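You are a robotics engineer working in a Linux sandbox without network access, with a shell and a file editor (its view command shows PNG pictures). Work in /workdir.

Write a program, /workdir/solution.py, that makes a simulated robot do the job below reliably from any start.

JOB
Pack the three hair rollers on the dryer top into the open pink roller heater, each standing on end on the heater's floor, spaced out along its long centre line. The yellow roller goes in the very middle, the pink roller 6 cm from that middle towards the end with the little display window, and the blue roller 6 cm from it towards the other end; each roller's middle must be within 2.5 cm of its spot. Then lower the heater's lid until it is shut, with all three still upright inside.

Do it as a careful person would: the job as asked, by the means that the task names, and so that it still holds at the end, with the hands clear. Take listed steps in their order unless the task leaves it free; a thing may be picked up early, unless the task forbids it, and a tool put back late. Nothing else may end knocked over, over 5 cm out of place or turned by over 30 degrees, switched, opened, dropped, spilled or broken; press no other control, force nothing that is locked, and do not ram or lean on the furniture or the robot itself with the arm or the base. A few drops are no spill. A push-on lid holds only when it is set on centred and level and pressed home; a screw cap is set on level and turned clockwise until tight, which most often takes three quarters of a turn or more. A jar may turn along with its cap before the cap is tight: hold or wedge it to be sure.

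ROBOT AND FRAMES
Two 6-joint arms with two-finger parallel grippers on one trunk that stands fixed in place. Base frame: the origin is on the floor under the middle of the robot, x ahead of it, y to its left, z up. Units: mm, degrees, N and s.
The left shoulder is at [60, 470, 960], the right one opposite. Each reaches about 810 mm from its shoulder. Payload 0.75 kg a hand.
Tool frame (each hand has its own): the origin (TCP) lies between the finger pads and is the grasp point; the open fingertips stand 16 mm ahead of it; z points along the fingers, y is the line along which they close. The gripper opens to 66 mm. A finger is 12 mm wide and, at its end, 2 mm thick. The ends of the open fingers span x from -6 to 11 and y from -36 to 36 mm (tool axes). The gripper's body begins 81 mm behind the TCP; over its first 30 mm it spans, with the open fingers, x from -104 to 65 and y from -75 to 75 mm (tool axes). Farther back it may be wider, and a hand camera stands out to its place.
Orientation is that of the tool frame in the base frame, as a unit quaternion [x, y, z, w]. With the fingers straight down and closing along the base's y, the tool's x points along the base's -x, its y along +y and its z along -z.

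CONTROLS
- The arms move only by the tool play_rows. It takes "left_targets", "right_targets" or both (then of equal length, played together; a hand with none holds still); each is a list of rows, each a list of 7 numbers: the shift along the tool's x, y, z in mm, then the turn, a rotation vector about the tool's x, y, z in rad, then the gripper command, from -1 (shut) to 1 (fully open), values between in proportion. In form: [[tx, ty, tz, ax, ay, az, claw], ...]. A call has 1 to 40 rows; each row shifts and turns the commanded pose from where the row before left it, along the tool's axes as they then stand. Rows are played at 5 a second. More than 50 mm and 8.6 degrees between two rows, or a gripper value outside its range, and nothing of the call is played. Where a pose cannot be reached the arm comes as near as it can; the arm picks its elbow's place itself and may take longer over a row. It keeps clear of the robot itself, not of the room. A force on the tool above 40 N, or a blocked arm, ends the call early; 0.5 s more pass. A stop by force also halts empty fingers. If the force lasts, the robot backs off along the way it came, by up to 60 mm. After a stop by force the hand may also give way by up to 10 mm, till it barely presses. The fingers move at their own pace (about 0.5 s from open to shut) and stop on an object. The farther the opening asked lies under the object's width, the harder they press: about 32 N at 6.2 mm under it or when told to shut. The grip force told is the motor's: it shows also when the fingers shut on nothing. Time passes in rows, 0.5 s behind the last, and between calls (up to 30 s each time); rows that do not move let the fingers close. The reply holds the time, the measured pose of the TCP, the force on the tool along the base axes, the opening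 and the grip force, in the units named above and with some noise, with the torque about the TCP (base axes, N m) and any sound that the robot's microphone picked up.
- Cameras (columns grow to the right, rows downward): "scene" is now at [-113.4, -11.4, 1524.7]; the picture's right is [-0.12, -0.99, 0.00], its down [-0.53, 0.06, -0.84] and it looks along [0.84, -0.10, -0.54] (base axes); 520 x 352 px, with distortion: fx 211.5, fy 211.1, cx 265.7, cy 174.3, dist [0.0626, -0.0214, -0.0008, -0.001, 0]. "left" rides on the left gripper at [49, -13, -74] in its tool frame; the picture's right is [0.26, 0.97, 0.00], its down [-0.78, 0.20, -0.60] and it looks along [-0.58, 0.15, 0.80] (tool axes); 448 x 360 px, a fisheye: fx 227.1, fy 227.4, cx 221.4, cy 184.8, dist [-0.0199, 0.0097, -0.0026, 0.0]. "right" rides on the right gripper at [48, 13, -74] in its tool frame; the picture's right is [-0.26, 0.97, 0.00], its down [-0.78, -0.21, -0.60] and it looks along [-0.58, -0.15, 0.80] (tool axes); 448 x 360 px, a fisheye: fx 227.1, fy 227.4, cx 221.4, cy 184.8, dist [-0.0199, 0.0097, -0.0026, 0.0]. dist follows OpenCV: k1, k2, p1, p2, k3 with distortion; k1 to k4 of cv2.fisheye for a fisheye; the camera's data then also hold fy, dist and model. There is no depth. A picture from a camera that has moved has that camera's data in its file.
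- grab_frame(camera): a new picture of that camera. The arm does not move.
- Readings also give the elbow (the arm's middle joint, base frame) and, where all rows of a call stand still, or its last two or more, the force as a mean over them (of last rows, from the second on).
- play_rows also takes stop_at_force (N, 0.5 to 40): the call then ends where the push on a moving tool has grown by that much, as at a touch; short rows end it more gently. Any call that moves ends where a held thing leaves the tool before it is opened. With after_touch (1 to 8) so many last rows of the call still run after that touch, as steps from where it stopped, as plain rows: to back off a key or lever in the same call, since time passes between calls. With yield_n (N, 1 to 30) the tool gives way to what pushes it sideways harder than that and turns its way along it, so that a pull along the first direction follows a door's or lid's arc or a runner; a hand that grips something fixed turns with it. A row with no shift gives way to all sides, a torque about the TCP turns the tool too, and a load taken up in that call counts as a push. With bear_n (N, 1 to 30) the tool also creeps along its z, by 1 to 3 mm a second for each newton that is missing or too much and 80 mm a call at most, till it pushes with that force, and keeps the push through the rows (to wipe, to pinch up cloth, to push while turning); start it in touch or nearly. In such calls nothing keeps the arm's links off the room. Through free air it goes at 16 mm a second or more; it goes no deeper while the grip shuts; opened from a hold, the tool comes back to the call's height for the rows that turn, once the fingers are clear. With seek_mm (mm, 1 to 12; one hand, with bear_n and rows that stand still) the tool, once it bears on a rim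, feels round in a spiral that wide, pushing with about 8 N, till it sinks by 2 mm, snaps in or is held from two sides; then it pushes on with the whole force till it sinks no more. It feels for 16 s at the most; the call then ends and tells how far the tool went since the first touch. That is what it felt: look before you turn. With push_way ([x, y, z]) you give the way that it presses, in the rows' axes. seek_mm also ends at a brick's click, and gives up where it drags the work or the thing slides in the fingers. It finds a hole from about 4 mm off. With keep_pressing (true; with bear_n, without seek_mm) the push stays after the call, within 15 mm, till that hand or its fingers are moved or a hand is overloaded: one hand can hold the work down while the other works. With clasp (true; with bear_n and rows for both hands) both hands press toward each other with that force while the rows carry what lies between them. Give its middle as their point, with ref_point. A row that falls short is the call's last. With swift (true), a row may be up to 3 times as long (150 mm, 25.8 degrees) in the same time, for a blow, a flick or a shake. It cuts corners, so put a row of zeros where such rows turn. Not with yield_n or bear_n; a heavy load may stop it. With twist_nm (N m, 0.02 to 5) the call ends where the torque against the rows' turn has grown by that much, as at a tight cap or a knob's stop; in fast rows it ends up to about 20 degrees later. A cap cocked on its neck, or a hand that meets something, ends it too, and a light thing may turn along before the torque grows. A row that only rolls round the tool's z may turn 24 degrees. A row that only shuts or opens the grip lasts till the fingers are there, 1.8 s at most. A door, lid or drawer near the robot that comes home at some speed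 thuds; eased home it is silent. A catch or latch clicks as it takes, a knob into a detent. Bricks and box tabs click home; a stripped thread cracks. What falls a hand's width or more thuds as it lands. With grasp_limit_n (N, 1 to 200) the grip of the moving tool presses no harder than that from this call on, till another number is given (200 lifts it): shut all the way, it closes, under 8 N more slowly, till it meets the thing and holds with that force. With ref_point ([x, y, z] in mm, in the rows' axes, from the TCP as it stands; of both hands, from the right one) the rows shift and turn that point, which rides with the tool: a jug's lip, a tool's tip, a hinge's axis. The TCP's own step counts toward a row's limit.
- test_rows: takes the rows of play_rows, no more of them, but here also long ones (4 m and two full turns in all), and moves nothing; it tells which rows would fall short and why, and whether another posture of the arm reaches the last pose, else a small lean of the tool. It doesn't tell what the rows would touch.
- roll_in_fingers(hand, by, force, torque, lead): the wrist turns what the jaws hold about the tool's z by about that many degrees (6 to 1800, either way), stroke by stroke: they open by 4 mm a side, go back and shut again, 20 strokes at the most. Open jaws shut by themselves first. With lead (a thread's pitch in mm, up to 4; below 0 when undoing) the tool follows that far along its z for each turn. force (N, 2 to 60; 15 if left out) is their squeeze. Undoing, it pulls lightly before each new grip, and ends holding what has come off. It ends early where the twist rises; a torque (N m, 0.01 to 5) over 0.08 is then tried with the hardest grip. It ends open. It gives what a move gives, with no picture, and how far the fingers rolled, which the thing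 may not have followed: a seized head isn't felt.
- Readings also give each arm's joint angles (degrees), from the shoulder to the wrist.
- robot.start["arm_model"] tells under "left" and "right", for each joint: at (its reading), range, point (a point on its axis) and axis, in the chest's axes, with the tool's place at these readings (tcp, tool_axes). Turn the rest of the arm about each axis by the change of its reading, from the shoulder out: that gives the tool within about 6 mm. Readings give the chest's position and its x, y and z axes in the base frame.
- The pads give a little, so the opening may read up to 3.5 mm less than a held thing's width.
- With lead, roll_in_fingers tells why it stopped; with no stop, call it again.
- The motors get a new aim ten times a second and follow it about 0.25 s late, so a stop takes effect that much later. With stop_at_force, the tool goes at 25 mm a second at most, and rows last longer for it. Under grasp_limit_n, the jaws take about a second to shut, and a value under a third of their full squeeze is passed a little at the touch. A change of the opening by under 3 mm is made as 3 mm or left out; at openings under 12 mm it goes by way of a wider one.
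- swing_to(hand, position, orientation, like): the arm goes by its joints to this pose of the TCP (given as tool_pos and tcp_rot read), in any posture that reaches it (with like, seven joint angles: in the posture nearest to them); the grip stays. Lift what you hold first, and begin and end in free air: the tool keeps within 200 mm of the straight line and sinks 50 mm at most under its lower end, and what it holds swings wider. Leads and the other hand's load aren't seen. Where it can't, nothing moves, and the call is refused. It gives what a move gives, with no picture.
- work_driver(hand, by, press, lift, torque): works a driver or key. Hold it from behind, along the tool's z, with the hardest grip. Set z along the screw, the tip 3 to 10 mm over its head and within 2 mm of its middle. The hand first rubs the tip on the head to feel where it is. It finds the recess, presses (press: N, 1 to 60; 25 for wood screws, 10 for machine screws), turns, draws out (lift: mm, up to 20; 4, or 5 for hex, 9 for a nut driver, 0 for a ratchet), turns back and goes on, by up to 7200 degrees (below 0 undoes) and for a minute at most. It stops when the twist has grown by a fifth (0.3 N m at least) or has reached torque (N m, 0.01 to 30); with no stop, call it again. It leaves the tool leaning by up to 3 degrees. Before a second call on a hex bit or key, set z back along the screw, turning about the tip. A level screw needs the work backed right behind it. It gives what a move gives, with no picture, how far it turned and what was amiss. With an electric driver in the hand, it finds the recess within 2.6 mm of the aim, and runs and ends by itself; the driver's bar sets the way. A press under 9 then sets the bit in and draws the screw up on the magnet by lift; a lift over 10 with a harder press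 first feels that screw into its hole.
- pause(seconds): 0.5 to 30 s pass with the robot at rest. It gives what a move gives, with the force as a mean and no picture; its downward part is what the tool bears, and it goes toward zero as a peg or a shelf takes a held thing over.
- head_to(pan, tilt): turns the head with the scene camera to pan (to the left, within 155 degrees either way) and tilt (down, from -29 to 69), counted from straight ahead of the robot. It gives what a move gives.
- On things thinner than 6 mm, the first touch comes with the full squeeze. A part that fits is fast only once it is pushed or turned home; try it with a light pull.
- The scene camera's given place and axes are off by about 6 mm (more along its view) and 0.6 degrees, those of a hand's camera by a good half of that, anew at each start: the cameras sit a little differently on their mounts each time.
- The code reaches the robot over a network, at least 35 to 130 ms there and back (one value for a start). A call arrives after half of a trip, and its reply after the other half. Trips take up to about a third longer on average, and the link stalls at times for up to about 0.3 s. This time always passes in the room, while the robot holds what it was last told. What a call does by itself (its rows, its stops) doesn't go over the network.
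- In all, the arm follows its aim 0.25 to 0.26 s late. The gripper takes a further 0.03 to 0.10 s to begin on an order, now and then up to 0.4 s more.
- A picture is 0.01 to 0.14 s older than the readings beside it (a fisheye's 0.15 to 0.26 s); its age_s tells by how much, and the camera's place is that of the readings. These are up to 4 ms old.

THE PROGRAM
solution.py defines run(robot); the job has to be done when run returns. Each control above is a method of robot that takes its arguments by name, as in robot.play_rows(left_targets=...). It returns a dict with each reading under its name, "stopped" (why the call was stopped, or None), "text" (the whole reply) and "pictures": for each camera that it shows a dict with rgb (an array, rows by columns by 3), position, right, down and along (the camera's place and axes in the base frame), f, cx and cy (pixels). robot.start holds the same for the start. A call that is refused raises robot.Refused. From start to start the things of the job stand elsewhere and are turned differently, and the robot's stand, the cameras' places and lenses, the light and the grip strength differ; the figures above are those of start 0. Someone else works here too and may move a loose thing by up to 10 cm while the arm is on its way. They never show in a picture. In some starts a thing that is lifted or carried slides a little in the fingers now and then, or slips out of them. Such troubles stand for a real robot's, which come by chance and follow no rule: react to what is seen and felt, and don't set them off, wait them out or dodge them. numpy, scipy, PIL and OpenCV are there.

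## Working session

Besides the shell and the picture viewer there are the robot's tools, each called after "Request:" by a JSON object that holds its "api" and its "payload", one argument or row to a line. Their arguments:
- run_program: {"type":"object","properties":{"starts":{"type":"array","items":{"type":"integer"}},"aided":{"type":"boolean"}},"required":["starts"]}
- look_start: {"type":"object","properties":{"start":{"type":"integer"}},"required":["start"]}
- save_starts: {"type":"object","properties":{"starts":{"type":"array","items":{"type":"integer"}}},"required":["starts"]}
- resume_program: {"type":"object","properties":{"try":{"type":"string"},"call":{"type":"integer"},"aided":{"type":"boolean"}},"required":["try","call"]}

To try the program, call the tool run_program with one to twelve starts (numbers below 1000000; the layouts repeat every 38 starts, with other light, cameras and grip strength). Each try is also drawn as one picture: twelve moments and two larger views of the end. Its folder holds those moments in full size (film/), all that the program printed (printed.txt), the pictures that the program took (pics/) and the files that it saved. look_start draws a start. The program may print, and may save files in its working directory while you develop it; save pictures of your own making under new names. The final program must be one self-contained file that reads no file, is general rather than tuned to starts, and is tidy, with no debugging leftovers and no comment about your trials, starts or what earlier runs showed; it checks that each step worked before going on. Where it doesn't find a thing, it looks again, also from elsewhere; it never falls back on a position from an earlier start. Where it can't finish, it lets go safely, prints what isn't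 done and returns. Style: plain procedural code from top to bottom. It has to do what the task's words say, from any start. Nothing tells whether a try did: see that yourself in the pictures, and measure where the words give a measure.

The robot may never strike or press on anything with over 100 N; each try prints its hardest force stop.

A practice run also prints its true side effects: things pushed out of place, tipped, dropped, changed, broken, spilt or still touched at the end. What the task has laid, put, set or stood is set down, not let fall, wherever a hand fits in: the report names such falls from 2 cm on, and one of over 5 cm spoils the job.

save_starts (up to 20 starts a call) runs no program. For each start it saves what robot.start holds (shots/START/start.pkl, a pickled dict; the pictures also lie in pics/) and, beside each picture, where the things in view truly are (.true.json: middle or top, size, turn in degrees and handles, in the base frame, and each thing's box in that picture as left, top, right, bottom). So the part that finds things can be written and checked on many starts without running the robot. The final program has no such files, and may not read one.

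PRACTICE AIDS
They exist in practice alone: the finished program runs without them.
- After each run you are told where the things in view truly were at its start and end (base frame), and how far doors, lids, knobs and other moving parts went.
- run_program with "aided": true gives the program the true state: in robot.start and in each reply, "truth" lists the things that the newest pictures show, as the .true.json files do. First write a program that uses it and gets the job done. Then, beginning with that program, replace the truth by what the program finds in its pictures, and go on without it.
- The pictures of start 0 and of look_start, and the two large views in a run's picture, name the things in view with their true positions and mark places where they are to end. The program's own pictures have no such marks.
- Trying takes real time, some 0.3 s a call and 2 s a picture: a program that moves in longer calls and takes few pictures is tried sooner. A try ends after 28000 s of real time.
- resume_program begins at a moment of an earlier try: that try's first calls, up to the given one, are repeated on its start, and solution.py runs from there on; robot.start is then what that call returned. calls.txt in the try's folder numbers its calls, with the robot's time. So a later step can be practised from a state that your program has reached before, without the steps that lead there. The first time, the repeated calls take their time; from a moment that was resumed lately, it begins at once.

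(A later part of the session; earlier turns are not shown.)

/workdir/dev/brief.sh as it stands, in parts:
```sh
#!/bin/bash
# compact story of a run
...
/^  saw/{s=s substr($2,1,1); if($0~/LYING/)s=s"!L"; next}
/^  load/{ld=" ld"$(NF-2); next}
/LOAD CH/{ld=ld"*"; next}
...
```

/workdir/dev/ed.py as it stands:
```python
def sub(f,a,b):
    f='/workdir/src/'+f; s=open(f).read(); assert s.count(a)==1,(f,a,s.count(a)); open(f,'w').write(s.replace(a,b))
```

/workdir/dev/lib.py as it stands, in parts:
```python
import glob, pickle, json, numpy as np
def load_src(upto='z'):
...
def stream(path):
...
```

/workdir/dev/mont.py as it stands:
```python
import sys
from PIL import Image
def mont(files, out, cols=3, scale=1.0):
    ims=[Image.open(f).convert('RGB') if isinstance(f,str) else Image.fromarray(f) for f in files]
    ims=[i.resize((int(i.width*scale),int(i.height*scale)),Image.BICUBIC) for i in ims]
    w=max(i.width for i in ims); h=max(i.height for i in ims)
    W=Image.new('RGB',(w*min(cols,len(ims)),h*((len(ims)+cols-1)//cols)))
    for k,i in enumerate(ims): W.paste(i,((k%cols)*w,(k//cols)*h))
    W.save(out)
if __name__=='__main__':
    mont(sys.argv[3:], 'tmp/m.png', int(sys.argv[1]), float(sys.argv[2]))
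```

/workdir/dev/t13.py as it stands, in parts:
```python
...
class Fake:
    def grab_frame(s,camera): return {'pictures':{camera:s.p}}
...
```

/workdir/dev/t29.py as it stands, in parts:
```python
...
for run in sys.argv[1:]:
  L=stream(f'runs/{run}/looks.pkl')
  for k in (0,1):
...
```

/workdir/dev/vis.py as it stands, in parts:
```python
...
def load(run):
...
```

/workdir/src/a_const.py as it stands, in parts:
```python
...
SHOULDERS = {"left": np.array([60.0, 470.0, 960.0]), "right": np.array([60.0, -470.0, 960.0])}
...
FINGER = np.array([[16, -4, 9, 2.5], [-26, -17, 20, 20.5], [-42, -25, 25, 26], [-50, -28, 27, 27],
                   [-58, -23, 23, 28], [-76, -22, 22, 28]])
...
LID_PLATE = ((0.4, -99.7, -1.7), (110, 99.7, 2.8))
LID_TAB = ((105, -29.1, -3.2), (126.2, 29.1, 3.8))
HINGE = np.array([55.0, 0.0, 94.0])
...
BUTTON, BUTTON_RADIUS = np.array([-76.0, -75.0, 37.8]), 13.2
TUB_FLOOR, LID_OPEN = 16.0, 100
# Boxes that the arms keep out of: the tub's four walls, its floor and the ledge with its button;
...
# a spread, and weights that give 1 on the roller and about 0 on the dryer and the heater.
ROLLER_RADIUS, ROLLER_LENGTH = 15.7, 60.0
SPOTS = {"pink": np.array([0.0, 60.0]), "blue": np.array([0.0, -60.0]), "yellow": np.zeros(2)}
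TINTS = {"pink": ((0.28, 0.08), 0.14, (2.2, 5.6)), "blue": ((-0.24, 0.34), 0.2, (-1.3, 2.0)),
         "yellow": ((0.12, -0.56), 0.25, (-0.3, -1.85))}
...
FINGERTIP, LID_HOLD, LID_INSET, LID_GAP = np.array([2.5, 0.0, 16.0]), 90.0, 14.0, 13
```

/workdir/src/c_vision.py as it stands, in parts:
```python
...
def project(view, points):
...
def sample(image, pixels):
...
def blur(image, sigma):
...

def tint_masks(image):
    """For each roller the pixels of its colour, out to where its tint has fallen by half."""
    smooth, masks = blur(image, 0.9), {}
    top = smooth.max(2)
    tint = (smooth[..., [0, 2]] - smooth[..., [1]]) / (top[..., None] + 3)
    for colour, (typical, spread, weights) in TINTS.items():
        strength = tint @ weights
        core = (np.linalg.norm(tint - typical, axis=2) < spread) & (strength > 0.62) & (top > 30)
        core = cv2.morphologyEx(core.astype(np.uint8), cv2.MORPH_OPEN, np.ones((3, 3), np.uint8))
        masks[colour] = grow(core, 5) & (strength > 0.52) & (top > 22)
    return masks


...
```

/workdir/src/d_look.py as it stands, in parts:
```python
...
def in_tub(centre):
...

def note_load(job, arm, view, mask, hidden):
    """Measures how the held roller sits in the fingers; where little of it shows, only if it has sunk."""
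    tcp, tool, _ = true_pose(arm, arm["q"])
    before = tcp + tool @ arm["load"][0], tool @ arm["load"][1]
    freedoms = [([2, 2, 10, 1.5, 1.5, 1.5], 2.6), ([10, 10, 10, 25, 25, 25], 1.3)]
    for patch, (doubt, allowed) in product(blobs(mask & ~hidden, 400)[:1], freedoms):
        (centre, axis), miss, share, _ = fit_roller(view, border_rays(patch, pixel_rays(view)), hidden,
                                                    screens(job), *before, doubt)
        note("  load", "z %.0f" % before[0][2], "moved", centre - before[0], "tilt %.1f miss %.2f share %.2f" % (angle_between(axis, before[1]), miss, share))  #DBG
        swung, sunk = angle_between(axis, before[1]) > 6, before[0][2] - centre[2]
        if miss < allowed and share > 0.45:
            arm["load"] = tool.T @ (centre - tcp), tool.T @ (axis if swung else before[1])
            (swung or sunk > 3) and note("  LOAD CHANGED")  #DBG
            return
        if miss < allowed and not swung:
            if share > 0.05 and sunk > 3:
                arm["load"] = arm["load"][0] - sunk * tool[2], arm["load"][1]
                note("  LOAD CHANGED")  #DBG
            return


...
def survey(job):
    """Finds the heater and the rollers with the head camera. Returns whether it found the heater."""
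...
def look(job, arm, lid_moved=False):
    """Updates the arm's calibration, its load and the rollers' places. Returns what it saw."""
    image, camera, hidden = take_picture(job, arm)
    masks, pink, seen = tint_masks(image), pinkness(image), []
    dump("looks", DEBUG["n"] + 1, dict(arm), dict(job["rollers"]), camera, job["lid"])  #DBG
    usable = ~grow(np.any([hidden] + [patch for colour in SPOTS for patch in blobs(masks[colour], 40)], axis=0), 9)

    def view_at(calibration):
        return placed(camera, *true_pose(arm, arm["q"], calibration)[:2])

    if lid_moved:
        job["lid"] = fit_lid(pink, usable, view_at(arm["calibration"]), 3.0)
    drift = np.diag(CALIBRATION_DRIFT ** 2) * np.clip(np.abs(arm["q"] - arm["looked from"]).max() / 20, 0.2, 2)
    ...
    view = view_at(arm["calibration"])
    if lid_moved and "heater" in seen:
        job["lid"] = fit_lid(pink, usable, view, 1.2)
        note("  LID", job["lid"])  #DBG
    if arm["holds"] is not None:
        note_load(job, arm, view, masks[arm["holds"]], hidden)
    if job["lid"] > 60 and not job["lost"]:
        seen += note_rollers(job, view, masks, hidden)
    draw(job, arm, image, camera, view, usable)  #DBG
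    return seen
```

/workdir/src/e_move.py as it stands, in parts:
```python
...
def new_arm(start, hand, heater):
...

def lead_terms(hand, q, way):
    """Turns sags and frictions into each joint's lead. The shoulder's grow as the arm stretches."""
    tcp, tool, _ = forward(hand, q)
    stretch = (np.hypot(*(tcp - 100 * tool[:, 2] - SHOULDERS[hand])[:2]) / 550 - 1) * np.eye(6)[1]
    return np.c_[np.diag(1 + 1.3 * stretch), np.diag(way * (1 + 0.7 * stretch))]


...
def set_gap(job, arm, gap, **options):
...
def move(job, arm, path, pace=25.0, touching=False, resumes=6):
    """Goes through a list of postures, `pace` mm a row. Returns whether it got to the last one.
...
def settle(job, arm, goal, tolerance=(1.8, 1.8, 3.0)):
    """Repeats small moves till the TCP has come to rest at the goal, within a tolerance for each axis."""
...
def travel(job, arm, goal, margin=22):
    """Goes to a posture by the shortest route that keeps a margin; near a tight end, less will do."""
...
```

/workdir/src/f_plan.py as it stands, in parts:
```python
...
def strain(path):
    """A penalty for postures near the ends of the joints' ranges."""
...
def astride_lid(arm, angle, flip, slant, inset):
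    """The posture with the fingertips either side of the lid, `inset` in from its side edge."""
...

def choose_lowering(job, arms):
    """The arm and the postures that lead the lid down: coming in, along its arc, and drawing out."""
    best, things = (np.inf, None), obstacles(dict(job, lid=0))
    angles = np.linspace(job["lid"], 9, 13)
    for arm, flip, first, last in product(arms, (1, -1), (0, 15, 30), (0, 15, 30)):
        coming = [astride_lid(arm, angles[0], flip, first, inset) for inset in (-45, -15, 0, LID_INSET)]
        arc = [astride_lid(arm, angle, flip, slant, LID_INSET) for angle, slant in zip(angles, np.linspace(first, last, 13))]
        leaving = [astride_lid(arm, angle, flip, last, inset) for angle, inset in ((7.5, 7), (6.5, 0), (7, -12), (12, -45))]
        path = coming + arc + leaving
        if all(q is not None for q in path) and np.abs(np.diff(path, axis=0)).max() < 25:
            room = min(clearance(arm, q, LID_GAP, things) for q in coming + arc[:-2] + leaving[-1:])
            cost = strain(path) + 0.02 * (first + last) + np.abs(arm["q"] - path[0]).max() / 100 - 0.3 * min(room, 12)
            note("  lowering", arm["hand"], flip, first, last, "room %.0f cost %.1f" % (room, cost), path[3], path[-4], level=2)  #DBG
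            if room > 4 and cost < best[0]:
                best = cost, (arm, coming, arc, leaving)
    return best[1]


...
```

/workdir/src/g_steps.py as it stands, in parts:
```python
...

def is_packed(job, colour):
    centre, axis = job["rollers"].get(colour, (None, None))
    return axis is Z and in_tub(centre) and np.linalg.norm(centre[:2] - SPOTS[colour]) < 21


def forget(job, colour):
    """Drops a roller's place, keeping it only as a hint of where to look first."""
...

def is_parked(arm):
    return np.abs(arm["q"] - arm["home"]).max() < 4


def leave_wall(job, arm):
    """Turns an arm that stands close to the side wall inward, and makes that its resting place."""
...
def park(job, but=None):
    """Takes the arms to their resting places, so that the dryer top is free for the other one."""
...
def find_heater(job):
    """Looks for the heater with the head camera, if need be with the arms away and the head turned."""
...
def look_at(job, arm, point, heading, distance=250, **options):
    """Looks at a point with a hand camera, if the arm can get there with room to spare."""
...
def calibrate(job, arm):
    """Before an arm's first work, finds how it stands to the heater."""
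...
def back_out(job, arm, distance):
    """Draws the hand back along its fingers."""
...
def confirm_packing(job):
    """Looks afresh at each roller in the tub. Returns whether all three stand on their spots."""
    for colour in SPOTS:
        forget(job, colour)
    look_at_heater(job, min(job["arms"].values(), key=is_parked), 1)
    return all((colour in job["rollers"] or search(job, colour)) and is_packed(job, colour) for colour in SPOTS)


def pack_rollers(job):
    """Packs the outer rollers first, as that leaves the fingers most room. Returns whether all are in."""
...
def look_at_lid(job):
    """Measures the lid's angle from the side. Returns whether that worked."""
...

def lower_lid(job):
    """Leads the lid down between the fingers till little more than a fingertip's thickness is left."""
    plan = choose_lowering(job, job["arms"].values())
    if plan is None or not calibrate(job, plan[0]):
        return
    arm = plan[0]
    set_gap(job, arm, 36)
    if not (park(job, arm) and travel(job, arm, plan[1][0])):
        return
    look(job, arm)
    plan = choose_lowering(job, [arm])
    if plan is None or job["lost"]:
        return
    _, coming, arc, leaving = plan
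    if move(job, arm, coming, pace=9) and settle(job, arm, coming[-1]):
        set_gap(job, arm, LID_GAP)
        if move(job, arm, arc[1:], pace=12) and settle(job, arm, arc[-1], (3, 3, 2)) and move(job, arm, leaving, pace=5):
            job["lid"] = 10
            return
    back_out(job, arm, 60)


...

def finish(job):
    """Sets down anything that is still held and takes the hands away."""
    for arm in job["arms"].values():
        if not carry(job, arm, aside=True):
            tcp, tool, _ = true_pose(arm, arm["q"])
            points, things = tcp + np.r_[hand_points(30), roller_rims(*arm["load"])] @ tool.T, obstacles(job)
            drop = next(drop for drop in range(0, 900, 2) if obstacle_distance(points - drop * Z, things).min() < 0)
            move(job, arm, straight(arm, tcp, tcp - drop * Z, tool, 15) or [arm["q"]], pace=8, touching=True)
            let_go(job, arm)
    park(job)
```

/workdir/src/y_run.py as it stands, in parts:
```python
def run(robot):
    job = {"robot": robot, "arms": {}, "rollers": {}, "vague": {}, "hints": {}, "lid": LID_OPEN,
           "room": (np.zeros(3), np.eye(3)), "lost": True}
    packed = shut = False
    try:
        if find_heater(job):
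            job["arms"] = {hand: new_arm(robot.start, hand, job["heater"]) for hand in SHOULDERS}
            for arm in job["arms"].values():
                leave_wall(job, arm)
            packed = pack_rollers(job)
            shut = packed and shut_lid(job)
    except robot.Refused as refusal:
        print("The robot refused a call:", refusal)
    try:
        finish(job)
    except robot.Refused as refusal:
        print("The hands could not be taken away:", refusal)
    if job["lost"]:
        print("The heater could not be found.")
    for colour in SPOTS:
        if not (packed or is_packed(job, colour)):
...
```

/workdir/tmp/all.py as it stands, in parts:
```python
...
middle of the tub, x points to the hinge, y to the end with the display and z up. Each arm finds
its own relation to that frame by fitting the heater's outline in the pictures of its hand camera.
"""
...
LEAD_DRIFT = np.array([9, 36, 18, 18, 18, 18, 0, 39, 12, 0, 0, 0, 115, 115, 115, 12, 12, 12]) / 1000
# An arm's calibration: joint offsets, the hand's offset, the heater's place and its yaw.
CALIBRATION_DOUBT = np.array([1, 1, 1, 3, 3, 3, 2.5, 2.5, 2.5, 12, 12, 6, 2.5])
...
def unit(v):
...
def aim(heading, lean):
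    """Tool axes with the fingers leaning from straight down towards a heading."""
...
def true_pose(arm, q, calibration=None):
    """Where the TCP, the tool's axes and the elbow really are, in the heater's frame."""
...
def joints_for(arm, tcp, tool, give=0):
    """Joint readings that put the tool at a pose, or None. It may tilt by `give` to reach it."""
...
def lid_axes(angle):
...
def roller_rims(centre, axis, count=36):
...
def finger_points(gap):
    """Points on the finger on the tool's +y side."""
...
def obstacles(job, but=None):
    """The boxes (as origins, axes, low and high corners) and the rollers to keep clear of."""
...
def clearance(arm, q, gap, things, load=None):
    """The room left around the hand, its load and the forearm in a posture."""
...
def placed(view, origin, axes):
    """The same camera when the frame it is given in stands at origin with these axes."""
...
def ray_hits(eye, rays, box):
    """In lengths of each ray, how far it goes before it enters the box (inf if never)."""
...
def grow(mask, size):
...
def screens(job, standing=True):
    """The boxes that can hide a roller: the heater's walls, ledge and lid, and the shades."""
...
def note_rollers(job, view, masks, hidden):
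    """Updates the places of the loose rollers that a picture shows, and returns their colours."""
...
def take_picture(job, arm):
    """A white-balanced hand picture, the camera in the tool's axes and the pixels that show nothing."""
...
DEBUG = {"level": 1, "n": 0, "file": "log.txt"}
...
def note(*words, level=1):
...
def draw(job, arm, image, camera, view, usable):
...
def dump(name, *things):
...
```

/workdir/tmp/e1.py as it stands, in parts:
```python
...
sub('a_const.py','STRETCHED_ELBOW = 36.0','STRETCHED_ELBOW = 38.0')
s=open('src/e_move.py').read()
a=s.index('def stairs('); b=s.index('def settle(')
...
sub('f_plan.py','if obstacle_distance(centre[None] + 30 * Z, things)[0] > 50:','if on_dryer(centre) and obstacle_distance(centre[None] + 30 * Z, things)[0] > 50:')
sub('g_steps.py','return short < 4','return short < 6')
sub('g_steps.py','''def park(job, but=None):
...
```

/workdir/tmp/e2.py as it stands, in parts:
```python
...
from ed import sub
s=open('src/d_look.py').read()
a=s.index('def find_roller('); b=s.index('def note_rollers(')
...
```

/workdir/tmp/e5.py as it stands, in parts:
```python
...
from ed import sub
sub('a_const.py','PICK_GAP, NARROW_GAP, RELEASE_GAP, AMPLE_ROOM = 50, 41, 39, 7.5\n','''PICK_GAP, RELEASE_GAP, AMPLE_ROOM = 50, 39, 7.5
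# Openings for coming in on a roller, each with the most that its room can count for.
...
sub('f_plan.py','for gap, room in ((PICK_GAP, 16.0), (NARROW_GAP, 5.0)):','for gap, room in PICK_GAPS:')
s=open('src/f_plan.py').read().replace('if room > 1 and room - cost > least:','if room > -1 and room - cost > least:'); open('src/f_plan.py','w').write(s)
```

View /workdir/tmp/m.png

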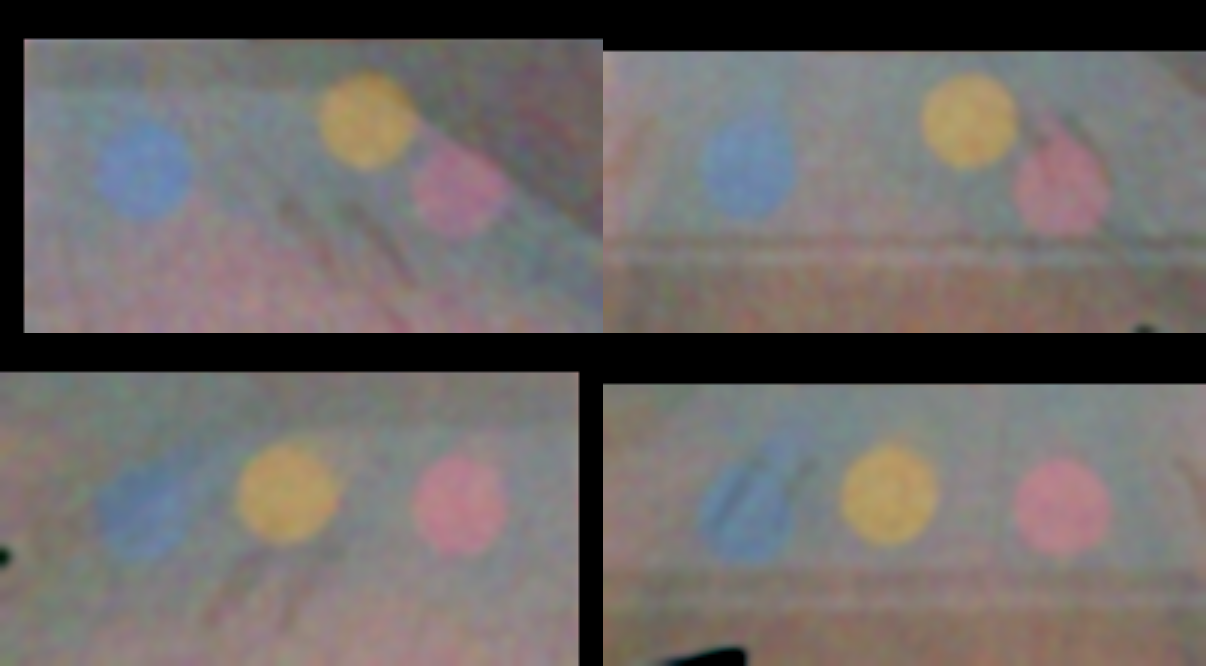

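```bash
cd /workdir && cp -r src tmp/src_016 && cat > tmp/e6.py <<'E'
import sys; sys.path.insert(0,'dev')
from ed import sub
# vision
sub('c_vision.py','''def tint_masks(image):
    """For each roller the pixels of its colour, out to where its tint has fallen by half."""
    smooth, masks = blur(image, 0.9), {}
    top = smooth.max(2)
    tint = (smooth[..., [0, 2]] - smooth[..., [1]]) / (top[..., None] + 3)
''','''def tint_of(image):
    return (image[..., [0, 2]] - image[..., [1]]) / (image.max(2, keepdims=True) + 3)


def tint_masks(image):
    """For each roller the pixels of its colour, out to where its tint has fallen by half."""
    smooth, masks = blur(image, 0.9), {}
    tint, top = tint_of(smooth), smooth.max(2)
''')
sub('d_look.py','''def note_load(''','''def note_tops(job, view, image, hidden):
    """The same under the shut lid, through which a standing roller's top shows as a faint disc."""
    tint, seen = tint_of(blur(image, 1.8)), []
    tops = np.array(list(product(range(-34, 35, 2), range(-80, 81, 2), [TUB_FLOOR + ROLLER_LENGTH])))
    ring = roller_rims(np.zeros(3), Z, 24)[:24] * [1, 1, 0]
    inner, outer = (project(view, (tops[:, None] + scale * ring).reshape(-1, 3)) for scale in (0.8, 1.22))
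    steps = np.stack([sample(tint[..., k], inner) - sample(tint[..., k], outer) for k in (0, 1)], axis=1)
    steps[sample(1.0 - hidden, inner) * sample(1.0 - hidden, outer) < 0.9] = 0
    for colour, (typical, _, _) in TINTS.items():
        a, b = unit(np.array(typical))
        along, across = (np.sort((steps @ way).reshape(-1, 24), axis=1) for way in ((a, b), (-b, a)))
        scores = along[:, 3:15].mean(1) - 0.7 * np.abs(across[:, 6:18].mean(1))
        note("  top", colour, tops[scores.argmax()][:2], "%.4f next %.4f" % (scores.max(), scores[np.linalg.norm(tops - tops[scores.argmax()], axis=1) > 12].max()))  #DBG
        if scores.max() > 0.008:
            job["rollers"][colour], job["vague"][colour] = (tops[scores.argmax()] - Z * ROLLER_LENGTH / 2, Z), 10.0
            seen.append(colour)
    return seen


def note_load(''')
sub('d_look.py','''    draw(job, arm''','''    if job["lid"] <= LID_SHUT and "heater" in seen and not lid_moved:
        seen += note_tops(job, view, image, hidden)
    draw(job, arm''')
sub('a_const.py','TUB_FLOOR, LID_OPEN = 16.0, 100','TUB_FLOOR = 16.0\nLID_OPEN, LID_LIFTED, LID_LOWERED, LID_SHUT = 100, 30, 9, 3')
# planning
s=open('src/f_plan.py').read()
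a=s.index('def choose_lowering(')
s=s[:a]+'''def choose_leading(job, arms, end):
    """The arm and the postures that lead the lid to an angle: coming in, along its arc, and drawing out."""
    best, things = (np.inf, None), obstacles(dict(job, lid=0))
    angles = np.linspace(job["lid"], end, 13)
    for arm, flip, first, last in product(arms, (1, -1), (0, 15, 30), (0, 15, 30)):
        slants = np.linspace(first, last, 13)
        coming = [astride_lid(arm, angles[0], flip, first, inset) for inset in (-45, -15, 0, LID_INSET)]
        arc = [astride_lid(arm, angle, flip, slant, LID_INSET) for angle, slant in zip(angles, slants)]
        leaving = [astride_lid(arm, end + ease, flip, last, inset)
                   for ease, inset in ((-1.5, 7), (-2.5, 0), (-2, -12), (3, -45))]
        path = coming + arc + leaving
        if all(q is not None for q in path) and np.abs(np.diff(path, axis=0)).max() < 25:
            room = min(clearance(arm, q, LID_GAP, things) for q in coming + arc[:-2] + leaving[-1:])
            cost = strain(path) + 0.02 * (first + last) + np.abs(arm["q"] - path[0]).max() / 100 - 0.3 * min(room, 12)
            note("  leading", arm["hand"], flip, first, last, "room %.0f cost %.1f" % (room, cost), path[3], path[-4], level=2)  #DBG
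            if room > 4 and cost < best[0]:
                best = cost, (arm, coming, arc, leaving)
    return best[1]


def pressing_places(tool):
    """TCPs that bring shut fingertips down on the lid's front, to its shut height and past it."""
    tip = tool @ FINGERTIP
    lowest = (finger_points(0) @ tool[2]).min()
    return [np.array([-38 - tip[0], -tip[1], HINGE[2] + LID_PLATE[1][2] - lowest + height])
            for height in (55, 30, 12, 0, -6)]


def lifting_places(tool):
    """TCPs that bring the upper corner of shut fingertips in under the lid's tab and up along its arc."""
    under = np.array([LID_TAB[1][0] - 10, 0, LID_TAB[0][2] - 7])
    corners = [HINGE + lid_axes(0) @ (under + [back, 0, -8]) for back in (45, 20, 0)]
    corners += [HINGE + lid_axes(angle) @ under for angle in np.linspace(0, LID_LIFTED, 7)]
    return [corner - tool @ [FINGER[0, 1], 0, FINGER[0, 0]] for corner in corners]


def choose_push(job, places_for, leans):
    """The arm and the postures for a push on the lid, of which the first three touch nothing."""
    best, things = (np.inf, None), obstacles(dict(job, lid=0))
    for arm, heading, lean in product(job["arms"].values(), range(-60, 61, 20), leans):
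        tool = aim(heading, lean)
        path = [joints_for(arm, tcp, tool) for tcp in places_for(tool)]
        if all(q is not None for q in path) and all(clearance(arm, q, 0, things) > 3 for q in path[:3]):
            cost = strain(path) + 0.005 * abs(heading) + np.abs(arm["q"] - path[0]).max() / 40 + 3 * is_parked(arm)
            if cost < best[0]:
                best = cost, (arm, path)
    return best[1]
'''
open('src/f_plan.py','w').write(s)
s=open('src/g_steps.py').read()
a=s.index('def lower_lid('); b=s.index('def finish(')
s=s[:a]+'''def lead_lid(job, end):
    """Leads the lid between the fingers to an angle."""
    plan = choose_leading(job, job["arms"].values(), end)
    if plan is None or not calibrate(job, plan[0]):
        return
    arm = plan[0]
    set_gap(job, arm, 36)
    if not (park(job, arm) and travel(job, arm, plan[1][0])):
        return
    look(job, arm)
    plan = choose_leading(job, [arm], end)
    if plan is None or job["lost"]:
        return
    _, coming, arc, leaving = plan
    if move(job, arm, coming, pace=9) and settle(job, arm, coming[-1]):
        set_gap(job, arm, LID_GAP)
        if move(job, arm, arc[1:], pace=12) and settle(job, arm, arc[-1], (3, 3, 2)) and move(job, arm, leaving, pace=5):
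            job["lid"] = end
            return
    back_out(job, arm, 60)


def ready_to_push(job, plan):
    """Shuts the fingers and brings them up to the lid. Returns whether they got there."""
    if plan is None or not calibrate(job, plan[0]):
        return False
    arm, path = plan
    set_gap(job, arm, 0)
    return park(job, arm) and travel(job, arm, path[0]) and move(job, arm, path[1:3], pace=6)


def press_lid(job):
    """Eases the lid's front home. Returns whether the fingertips got down to its shut height."""
    plan = choose_push(job, pressing_places, (30, 45))
    if not ready_to_push(job, plan):
        return False
    arm, path = plan
    move(job, arm, path[3:], pace=0.8, touching=True)
    short = true_pose(arm, arm["q"])[0][2] - true_pose(arm, path[3])[0][2]
    note("  pressed, short by %.1f" % short)  #DBG
    move(job, arm, path[2::-1], pace=10)
    return short < 8


def lift_lid(job):
    """Lifts the lid by its tab, far enough for the fingers to get astride it."""
    plan = choose_push(job, lifting_places, (70, 78))
    if ready_to_push(job, plan):
        arm, path = plan
        if settle(job, arm, path[2]) and move(job, arm, path[3:], pace=4):
            job["lid"] = LID_LIFTED
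        back_out(job, arm, 60)


def shut_lid(job):
    """Lowers the lid, presses it home and looks at it after each. Returns whether it is shut."""
    for _ in range(6):
        if job["lost"] and not find_heater(job):
            return False
        home = press_lid(job) if job["lid"] < 20 else lead_lid(job, LID_LOWERED)
        if look_at_lid(job) and home and job["lid"] <= LID_SHUT:
            return True
    return False


def open_lid(job):
    """Lifts the lid, leads it up and looks at it after each. Returns whether it stands open."""
    for _ in range(4):
        if job["lost"] and not find_heater(job):
            return False
        if job["lid"] < 20:
            lift_lid(job)
        else:
            lead_lid(job, LID_OPEN + 2)
        if look_at_lid(job) and job["lid"] > LID_OPEN - 7:
            return True
    return False


def confirm_under_lid(job):
    """Looks at the rollers through the shut lid. Returns whether all three still stand on their spots."""
    for colour in SPOTS:
        forget(job, colour)
    arm = min(job["arms"].values(), key=is_parked)
    side = np.sign(SHOULDERS[arm["hand"]][1])
    for heading, y, distance in ((15, 0, 200), (45, 0, 250), (0, -30, 210), (25, 30, 180)):
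        if not all_packed(job):
            look_at(job, arm, np.array([-10, side * y, 70]), -side * heading, distance)
    return all_packed(job)


def pack_and_shut(job):
    """The job itself; if a roller is amiss under the lid, that is opened again. Returns whether it is shut."""
    for reopenings in range(3):
        if not (pack_rollers(job) or all(stands_in_tub(job, colour) for colour in SPOTS)) or not shut_lid(job):
            return False
        if confirm_under_lid(job) or reopenings == 2:
            break
        print("Not every roller is seen on its spot under the lid, so the lid is opened again.")
        if not open_lid(job):
            return shut_lid(job)
    return True


'''+s[b:]
open('src/g_steps.py','w').write(s)
sub('g_steps.py','''def is_packed(job, colour):
    centre, axis = job["rollers"].get(colour, (None, None))
    return axis is Z and in_tub(centre) and np.linalg.norm(centre[:2] - SPOTS[colour]) < 21
''','''def stands_in_tub(job, colour):
    centre, axis = job["rollers"].get(colour, (None, None))
    return axis is Z and in_tub(centre)


def off_spot(job, colour):
    return np.linalg.norm(job["rollers"][colour][0][:2] - SPOTS[colour]) if stands_in_tub(job, colour) else np.inf


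def is_packed(job, colour):
    return off_spot(job, colour) < SPOT_TOLERANCE


def all_packed(job):
    return all(is_packed(job, colour) for colour in SPOTS)
''')
sub('g_steps.py','''def is_parked(arm):
    return np.abs(arm["q"] - arm["home"]).max() < 4


''','')
sub('e_move.py','''def lead_terms(''','''def is_parked(arm):
    return np.abs(arm["q"] - arm["home"]).max() < 4


def lead_terms(''')
sub('a_const.py','ROLLER_RADIUS, ROLLER_LENGTH = 15.7, 60.0','ROLLER_RADIUS, ROLLER_LENGTH, SPOT_TOLERANCE = 15.7, 60.0, 21.0')
s=open('src/y_run.py').read()
s=s.replace('packed = shut = False','shut = False').replace('''            packed = pack_rollers(job)
            shut = packed and shut_lid(job)
''','''            shut = pack_and_shut(job)
''')
a=s.index('    for colour in SPOTS:')
s=s[:a]+'''    for colour in SPOTS:
        if is_packed(job, colour):
            print(f"The {colour} roller stands {off_spot(job, colour):.0f} mm from its spot.")
        else:
            print(f"Not done: the {colour} roller was not seen standing on its spot.")
    print("The lid is shut." if shut else "Not done: the lid is not shut.")
'''
open('src/y_run.py','w').write(s)
E
python3 tmp/e6.py; for r in 017_start42 018_start50; do OMP_NUM_THREADS=1 python3 dev/t13.py 1 $r 1 2 3 | grep "top\|--" | tr '\n' ' ' | sed 's/--/\n--/g; s/  */ /g'; done
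cat > dev/p22.py <<'E'
def run(robot):
    job = {"robot": robot, "arms": {}, "rollers": {}, "vague": {}, "hints": {}, "lid": 0,
           "room": (np.zeros(3), np.eye(3)), "lost": True}
    survey(job)
    for hand in SHOULDERS:
        arm = job["arms"][hand] = new_arm(dict(robot.start, **robot.grab_frame(camera=hand)), hand, job["heater"])
        arm["lead doubt"] = arm["lead doubt"] + np.diag(np.repeat([0, 8, 1.5], [12, 3, 3]) ** 2)
        set_gap(job, arm, 66)
    calibrate(job, job["arms"]["right" if job["heater"][1] < 0 else "left"])
    print("under lid", confirm_under_lid(job), job["rollers"])
    print("open", open_lid(job), job["lid"])
    print("shut", pack_and_shut(job), job["rollers"])
    finish(job)
E
python3 dev/probe.py dev/p22.py
```

```text
-- 1 None top pink [ 8. 54.] 0.0116 next 0.0023 top blue [ 2. -52.] 0.0206 next 0.0041 top yellow [-16. 22.] 0.0211 next 0.0034 
-- 2 None top pink [ 8. 52.] 0.0162 next 0.0034 top blue [ 2. -52.] 0.0185 next 0.0042 top yellow [-14. 22.] 0.0240 next 0.0031 
-- 3 None top pink [ 8. 52.] 0.0186 next 0.0028 top blue [ 2. -52.] 0.0230 next 0.0039 top yellow [-14. 22.] 0.0238 next 0.0017 
-- 1 None top pink [ 2. 54.] 0.0213 next 0.0031 top blue [ 4. -52.] 0.0146 next 0.0049 top yellow [-2. -4.] 0.0187 next 0.0043 
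-- 2 None top pink [ 2. 52.] 0.0191 next 0.0023 top blue [ 6. -54.] 0.0148 next 0.0055 top yellow [ 0. -6.] 0.0221 next 0.0027 
-- 3 None top pink [ 2. 52.] 0.0259 next 0.0019 top blue [ 6. -52.] 0.0182 next 0.0043 top yellow [-2. -4.] 0.0233 next 0.0016 
```

Request:
{"api": "resume_program", "payload": {
  "try": "016_start42",
  "call": 122,
  "aided": true
}}

```text
start 42: the program ran to its end; ended at 591 s after 89 calls; force stops 0; side effects: none; picture: runs/019_start42/film.png
truly, at the start (base frame, mm): hair roller middle [433.0, 108.0, 945.0], turned -26.0 degrees; hair roller middle [581.0, -253.0, 945.0], turned -7.0 degrees; hair roller middle [462.0, -295.0, 945.0], turned 136.0 degrees; roller heater lid middle [606.0, -110.0, 1067.0], turned to 100.0 degrees (shut 0.0, open 100.0); roller heater start button middle [464.0, -185.0, 955.0], slid to -0.0 (shut 0.0, open 3.0); washer lid middle [620.0, 602.0, 910.0], turned to -0.0 degrees (shut 0.0, open 100.0)
truly, at the end (base frame, mm): roller heater lid middle [536.0, -110.0, 1010.0], turned to -0.0 degrees (shut 0.0, open 100.0); roller heater start button middle [464.0, -185.0, 955.0], slid to -0.0 (shut 0.0, open 3.0); washer lid middle [620.0, 602.0, 910.0], turned to -0.0 degrees (shut 0.0, open 100.0)
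truly, parts that move: roller heater lid turns from 0 (shut) to 100 (open) degrees: 100 at the start, -0 to 100 on the way, -0 at the end; roller heater start button slides from 0 (shut) to 3 (open) mm: -0 at the start, -0 to -0 on the way, -0 at the end; washer lid turns from 0 (shut) to 100 (open) degrees: -0 at the start, -0 to -0 on the way, -0 at the end; dryer heat dial turns from 0 (shut) to 110 (open) degrees: 110 at the start, 110 to 110 on the way, 110 at the end; dryer lint screen slides from 0 (shut) to 200 (open) mm: -0 at the start, -0 to -0 on the way, -0 at the end; dryer cycle dial turns from 0 (shut) to 240 (open) degrees: 0 at the start, 0 to 0 on the way, 0 at the end; dryer start button slides from 0 (shut) to 3 (open) mm: -0 at the start, -0 to -0 on the way, -0 at the end
under lid False {'pink': (array([ 6., 52., 46.]), array([0., 0., 1.])), 'blue': (array([  2., -52.,  46.]), array([0., 0., 1.])), 'yellow': (array([-16.,  22.,  46.]), array([0., 0., 1.]))}
open True 100
shut True {'pink': (array([ 6., 52., 46.]), array([0., 0., 1.])), 'blue': (array([  0., -52.,  46.]), array([0., 0., 1.])), 'yellow': (array([ 2.,  0., 46.]), array([0., 0., 1.]))}
```

```bash
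cd /workdir && sed -i 's#^/^  load/#/^  top/{s=s" "substr($2,1,1) $(NF-2)*1000; next}\n/^  load/#' dev/brief.sh && bash dev/brief.sh 019_start42; grep "^plan" runs/019_start42/log.txt
```

```text
 |scene [525.8 -102.9 913.3 0.4] 201 213 {1 141/153 p9.1 b15.9 y19.5}{2 127/128 p2.5 b11.9 y18.4}{3 90/90 p11.9 b19 y31.5}{4 114/120 p10.2 b20 y25.5}{5 101/101 p13.5 b13.8 y26.6}{6 83/83 p7.8 b21.9 y28.4}<g0.0 e[0.7 1.1 0.8]> | LID 27 {7 79/95}{8 149/171} | LID 100 {9 84/116}
t436 PICK yellow right 25 [0.4 0.1 -0.9] 37 [-16. 22. 46.]{10 108/111 by}{11 69/72 y}<g29.6 e[0.1 -0.8 0.1]>{12 76/76 bp ld0.52*} |setting 6.7 (([0., 0., 16.]), 0, 0) {13 73/75 bp ld0.30}{14 39/40 p ld0.54}<g39.5 e[-0.6 0.5 2.6]>{15 99/102 by}{16 125/132 by}{17 128/128 by}{18 128/131 by}{19 142/144 bpy}{20 70/109 py} | LID 9 {21 98/132}<g0.0 e[-0.6 -0.8 -0.3]> | pressed, short by 1.6 | LID 0 {22 101/131}{23 87/89 p10 b19.3 y25.5}

plan yellow fits r20:4 r25:6 r30:6 r35:6 r40:4 grasps r20:0 r25:0
```

```bash
cd /workdir && cat > dev/t30.py <<'E'
# pink in the open tub: how often is it found where it is in plain view
import sys,time; sys.path.insert(0,'dev')
from lib import *; g=load_src('e'); globals().update(g)
from mont import mont
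DEBUG.update(file=None,dir='tmp/',level=0)
class Fake:
    def grab_frame(s,camera): return {'pictures':{camera:s.p}}
rb=Fake(); ims=[]; colour=sys.argv[1]; tot=[0,0]
for run in sys.argv[2:]:
    L=stream(f'{run}/looks.pkl'); fin=[l for l in L if colour in l[2] and in_tub(l[2][colour][0])]
    if not fin: continue
    C=np.median([l[2][colour][0] for l in fin],0); first=max(l[0] for l in L if l[1]['holds']==colour); out=''
    for k,(n,arm,rollers,camera,lid) in enumerate(L[:-1]):
        if n<=first or lid<60: continue
        nxt=[l for l in L[k+1:] if l[1]['hand']==arm['hand']]
        if nxt: arm['calibration']=nxt[0][1]['calibration']
        rb.p=camera['lens']; job={'robot':rb,'arms':{arm['hand']:arm},'rollers':{},'vague':{},'hints':{colour:C},'lid':lid,'room':(np.zeros(3),np.eye(3)),'lost':False}
        image,camera,hidden=take_picture(job,arm); v=placed(camera,*true_pose(arm,arm['q'])[:2])
        top=roller_rims(np.r_[C[:2],46],Z,12)[:12]; px=project(v,top); masks=tint_masks(image)
        oth=np.any([m for c,m in masks.items() if c!=colour],0)
        vis=(sample(1.-(hidden|oth),px)>.9)&np.all([ray_hits(v['at'],top-v['at'],b)>1 for b in screens(job,False)],0)
        if vis.mean()<.9: continue
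        seen=note_rollers(job,v,masks,hidden) if 'image' not in note_rollers.__code__.co_varnames else note_rollers(job,v,image,masks,hidden)
        tot[1]+=1
        if colour in seen: out+=' %.0f'%np.linalg.norm((job['rollers'][colour][0]-C)[:2])+('L' if job['rollers'][colour][1] is not Z else ''); tot[0]+=1
        else:
            out+=' -'; u=px.mean(0).astype(int)+60; crop=lambda a: np.pad(a,((60,60),(60,60),(0,0)))[u[1]-60:u[1]+40,u[0]-50:u[0]+50]
            a=np.clip(image,0,255).astype(np.uint8); b=a.copy(); b[masks[colour]&grow(~masks[colour],3)]=(0,255,0)
            im=cv2.resize(crop(b),None,fx=2,fy=2); cv2.putText(im,run.split('start')[1]+':%d'%n,(4,16),0,.55,(255,255,0),1); ims.append(im)
    print(run.split('start')[1],out,end=' |')
print(tot)
if ims: mont(ims[::len(ims)//22+1],'tmp/m.png',7,1)
E
OMP_NUM_THREADS=1 python3 dev/t30.py pink runs/015_* runs/016_*
```

```text
0  4 1 0 5 - 6 8 12 |10  1 2 11 7 4 7 11 11 10 |Traceback (most recent call last):
  File "/workdir/dev/t30.py", line 10, in <module>
    L=stream(f'{run}/looks.pkl'); fin=[l for l in L if colour in l[2] and in_tub(l[2][colour][0])]
  File "/workdir/dev/lib.py", line 15, in stream
    with open(path,'rb') as f:
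         ~~~~^^^^^^^^^^^
FileNotFoundError: [Errno 2] No such file or directory: 'runs/015_start23/looks.pkl'
```

View /workdir/tmp/m.png

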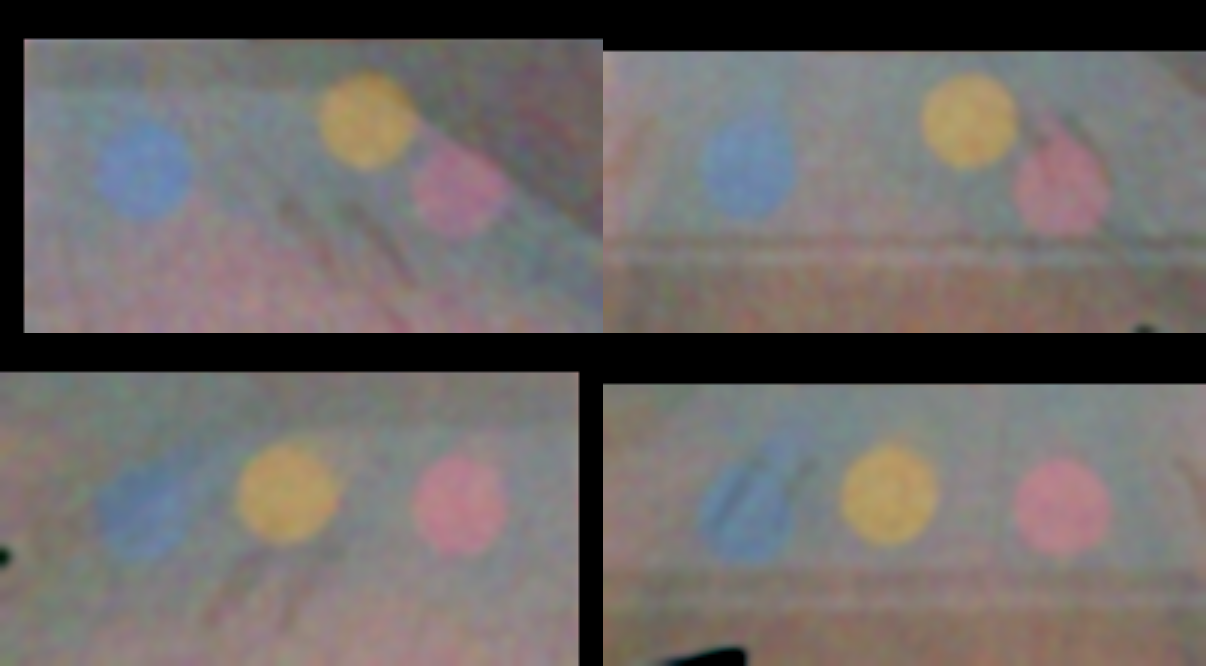

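```bash
cd /workdir && sed -i 's/dump("looks", DEBUG\["n"\] + 1, dict(arm),/dump("looks", DEBUG["n"] + 1, dict(arm, camera=dict(arm["camera"], lens=None)),/' src/d_look.py && OMP_NUM_THREADS=1 python3 dev/t30.py pink $(ls runs/01[56]_*/looks.pkl | xargs -n1 dirname)
```

```text
0  4 1 0 5 - 6 8 12 |10  1 2 11 7 4 7 11 11 10 |3  1 3 2 7 5 6 9 |32  6 2 0 5 - 5 |47  - 1 - 0 9 6 2 3 0 4 |40  4 0 1 4 - 6 9 |42  5 0 - - 7 - - - - 14 - |43  3 0 1 - 8 12 |44  4 3 0 8 5 3 5 9 8 10 |46  0 - 4 1 8 - 9 |49  1 4 0 8 4 6 8 6 8 |50  4 6 0 5 4 4 5 - - |51  2 - 2 - 9 - 2 12 |53  3 1 0 - 8 11 |54  3 - 3 2 7 14 4 4 5 8 8 9 |55  3 0 1 6 3 7 5 |70  4 44 0 - - - - 23 |[114, 140]
```

View /workdir/tmp/m.png

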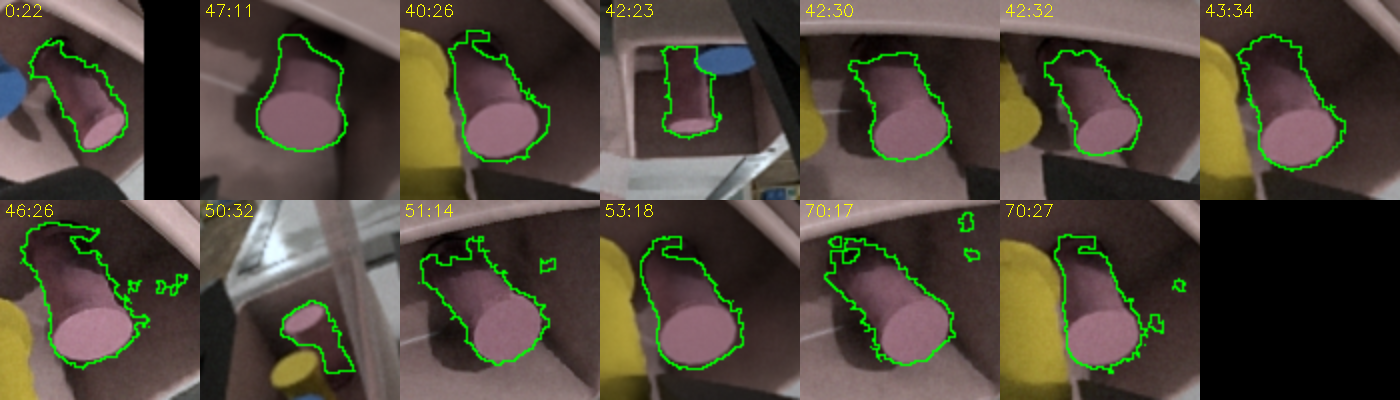

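```bash
cd /workdir && python3 - <<'E'
s=open('dev/t30.py').read()
s=s.replace("first=max(","C=np.r_[TR[int(run.split('start')[1])],46] if colour=='pink' else C; first=max(")
s=s.replace("rb=Fake();","""TR={0:(5,52),10:(3,51),3:(3,51),32:(7,52),47:(3,52),40:(7,53),42:(8,53),43:(7,53),44:(2,52),46:(2,52),49:(2,52),50:(3,53),51:(7,52),53:(2,53),54:(2,53),55:(9,52),70:(10,53)}
import os; ERR=[]
if 'A' in os.environ:
  A,B=float(os.environ['A']),float(os.environ['B'])
  def tint_masks(image):
    smooth, masks = blur(image, 0.9), {}
    tint, top = tint_of(smooth), smooth.max(2)
    for colour, (typical, spread, weights) in TINTS.items():
        strength = tint @ weights
        core = (np.linalg.norm(tint - typical, axis=2) < spread) & (strength > 0.62) & (top > 30)
        core = cv2.morphologyEx(core.astype(np.uint8), cv2.MORPH_OPEN, np.ones((3, 3), np.uint8))
        m = grow(core, 5) & (strength > 0.52) & (top > 22)
        vivid = strength*top*m
        masks[colour] = (vivid > A*cv2.dilate(vivid,np.ones((9,9),np.uint8))) & (vivid > B)
    return masks
rb=Fake();""")
s=s.replace("tot[0]+=1","tot[0]+=1; ERR.append((job['rollers'][colour][0]-C)[:2])")
s=s.replace("    print(run.split('start')[1],out,end=' |')","    'A' in os.environ or print(run.split('start')[1],out,end=' |')")
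s=s.replace("print(tot)","print(os.environ.get('A'),os.environ.get('B'),tot,'mean',np.mean(ERR,0),'pct',np.percentile(np.linalg.norm(ERR,axis=1),[50,80,95,100]))")
open('dev/t30.py','w').write(s)
E
export OMP_NUM_THREADS=1; R=$(ls runs/01[56]_*/looks.pkl | xargs -n1 dirname)
(for p in "0 0" "0.35 0" "0.35 35" "0.45 45"; do set -- $p; A=$1 B=$2 python3 dev/t30.py pink $R; done > tmp/a.txt & for p in "0.45 0" "0.45 35" "0.55 35" "0.35 55"; do set -- $p; A=$1 B=$2 python3 dev/t30.py pink $R; done > tmp/b.txt; wait); cat tmp/a.txt tmp/b.txt
```

```text
0 0 [114, 139] mean [-4. -1.] pct [ 6.3  8.4 11.  44.6]
0.35 0 [133, 139] mean [-2.2 -1.1] pct [ 4.   5.9  8.7 13.4]
0.35 35 [136, 139] mean [-1.6 -0.6] pct [ 3.5  4.9  6.5 13.4]
0.45 45 [138, 139] mean [-0.7  0.2] pct [ 1.3  3.2  4.5 11.7]
0.45 0 [137, 139] mean [-1.6 -0.8] pct [ 2.5  4.3  7.5 11.7]
0.45 35 [138, 139] mean [-1.  -0.3] pct [ 1.9  3.4  4.6 11.7]
0.55 35 [139, 139] mean [-0.5  0.1] pct [1.1 2.1 3.6 9.5]
0.35 55 [138, 139] mean [-0.7  0.3] pct [ 1.7  4.4  6.  13.3]
```

```bash
cd /workdir && cat > dev/t31.py <<'E'
# regression of roller and load fits over recorded looks -> tmp/reg_<name>.pkl
import sys,time,os; sys.path.insert(0,'dev')
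from lib import *; g=load_src('e'); globals().update(g)
DEBUG.update(file=None,dir='tmp/',level=0)
class Fake:
    def grab_frame(s,camera): return {'pictures':{camera:s.p}}
rb=Fake(); res={}; notes=[]
g['note']=lambda *w,level=1: notes.append(w)
if len(sys.argv)==2:
  for f in sorted(glob.glob('runs/01[56]_*/looks.pkl')):
    L=stream(f)
    for k,(n,arm,rollers,camera,lid) in enumerate(L[:-1]):
        if lid<60: continue
        nxt=[l for l in L[k+1:] if l[1]['hand']==arm['hand']]
        if nxt: arm['calibration']=nxt[0][1]['calibration']
        rb.p=camera['lens']; job={'robot':rb,'arms':{arm['hand']:arm},'rollers':{c:(r[0],Z if r[1][2]>.999 else r[1]) for c,r in rollers.items()},'vague':{c:np.inf for c in rollers},'hints':{},'lid':lid,'room':(np.zeros(3),np.eye(3)),'lost':False}
        image,camera,hidden=take_picture(job,arm); v=placed(camera,*true_pose(arm,arm['q'])[:2]); masks=tint_masks(image)
        key=f.split('start')[1].split('/')[0]
        for c in note_rollers(job,v,masks,hidden): res[key,n,c]=(job['rollers'][c][0],job['vague'][c],job['rollers'][c][1] is Z)
        if arm['holds']:
            notes.clear(); note_load(job,arm,v,masks[arm['holds']],hidden)
            w=[x for x in notes if x[0]=='  load']
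            res[key,n,'load']=(arm['load'][0],float(w[0][-1].split()[3]) if w else 9,True)
  for s in range(38):
    d=pickle.load(open(f'shots/{s}/start.pkl','rb')); rb.p=d['pictures']['scene']
    job={'robot':rb,'arms':{},'rollers':{},'vague':{},'lid':100,'room':(np.zeros(3),np.eye(3))}; survey(job)
    for c in job['rollers']: res['s%d'%s,0,c]=(job['rollers'][c][0],job['vague'][c],job['rollers'][c][1] is Z)
  pickle.dump(res,open(f'tmp/reg_{sys.argv[1]}.pkl','wb'))
else:
  a,b=[pickle.load(open(f'tmp/reg_{n}.pkl','rb')) for n in sys.argv[1:3]]
  print(len(a),len(b),'lost',[(*k[:2],k[2][0],round(a[k][1])) for k in a if k not in b]); print('lying',[[k for k in r if not r[k][2]] for r in (a,b)])
  for c in ('pink','blue','yellow','load'):
    for name,sel in (('near',lambda k:a[k][1]<6 and not in_tub(a[k][0])),('far',lambda k:a[k][1]>=6 and not in_tub(a[k][0])),('tub',lambda k:in_tub(a[k][0]))):
      K=[k for k in a if k in b and k[2]==c and sel(k)]
      if K:
        d=np.array([np.linalg.norm(a[k][0]-b[k][0]) for k in K]); print(c,name,len(K),np.percentile(d,[50,90,100]),K[d.argmax()][:2],'%.2f %.2f'%(np.mean([a[k][1] for k in K]),np.mean([b[k][1] for k in K])))
E
export OMP_NUM_THREADS=1; python3 dev/t31.py old & sleep 5; python3 - <<'E'
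import sys; sys.path.insert(0,'/workdir/dev')
from ed import sub
sub('c_vision.py','''        masks[colour] = grow(core, 5) & (strength > 0.52) & (top > 22)
''','''        vivid = strength * top * (grow(core, 5) & (strength > 0.52))
        inner = vivid > np.maximum(0.5 * cv2.dilate(vivid, np.ones((9, 9), np.uint8)), 32)
        masks[colour] = (vivid > 0) & ~grow(~grow(inner, 7), 7)
''')
E
python3 dev/t31.py new; wait; python3 dev/t31.py old new;  A= ; python3 dev/t30.py pink $(ls runs/01[56]_*/looks.pkl | xargs -n1 dirname) | sed 's/.*|//'
```

```text
949 980 lost [('0', 25, 'p', 8), ('10', 30, 'p', 25), ('43', 8, 'b', 14)]
lying [[], [('55', 10, 'yellow')]]
pink near 58 [1.5 3.2 4. ] ('55', 8) 3.97 3.99
pink far 65 [1.2 3.  4.7] ('55', 10) 11.33 11.41
pink tub 130 [ 4.8 11.2 43.5] ('70', 15) 10.09 9.63
blue near 64 [0.4 1.6 2.7] ('55', 17) 3.97 4.02
blue far 74 [0.5 2.8 3.7] ('43', 5) 12.13 12.24
blue tub 120 [0.8 2.  6.5] ('46', 28) 8.89 8.76
yellow near 61 [0.9 3.2 3.8] ('55', 19) 4.26 4.22
yellow far 102 [0.4 2.5 8.5] ('50', 18) 15.77 15.89
yellow tub 64 [1.5 5.4 9.8] ('44', 35) 10.49 10.02
load tub 208 [0.1 0.7 1.8] ('50', 6) 0.37 0.31
None None [133, 139] mean [-0.9 -0.3] pct [ 1.5  2.9  4.7 11.5]
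```

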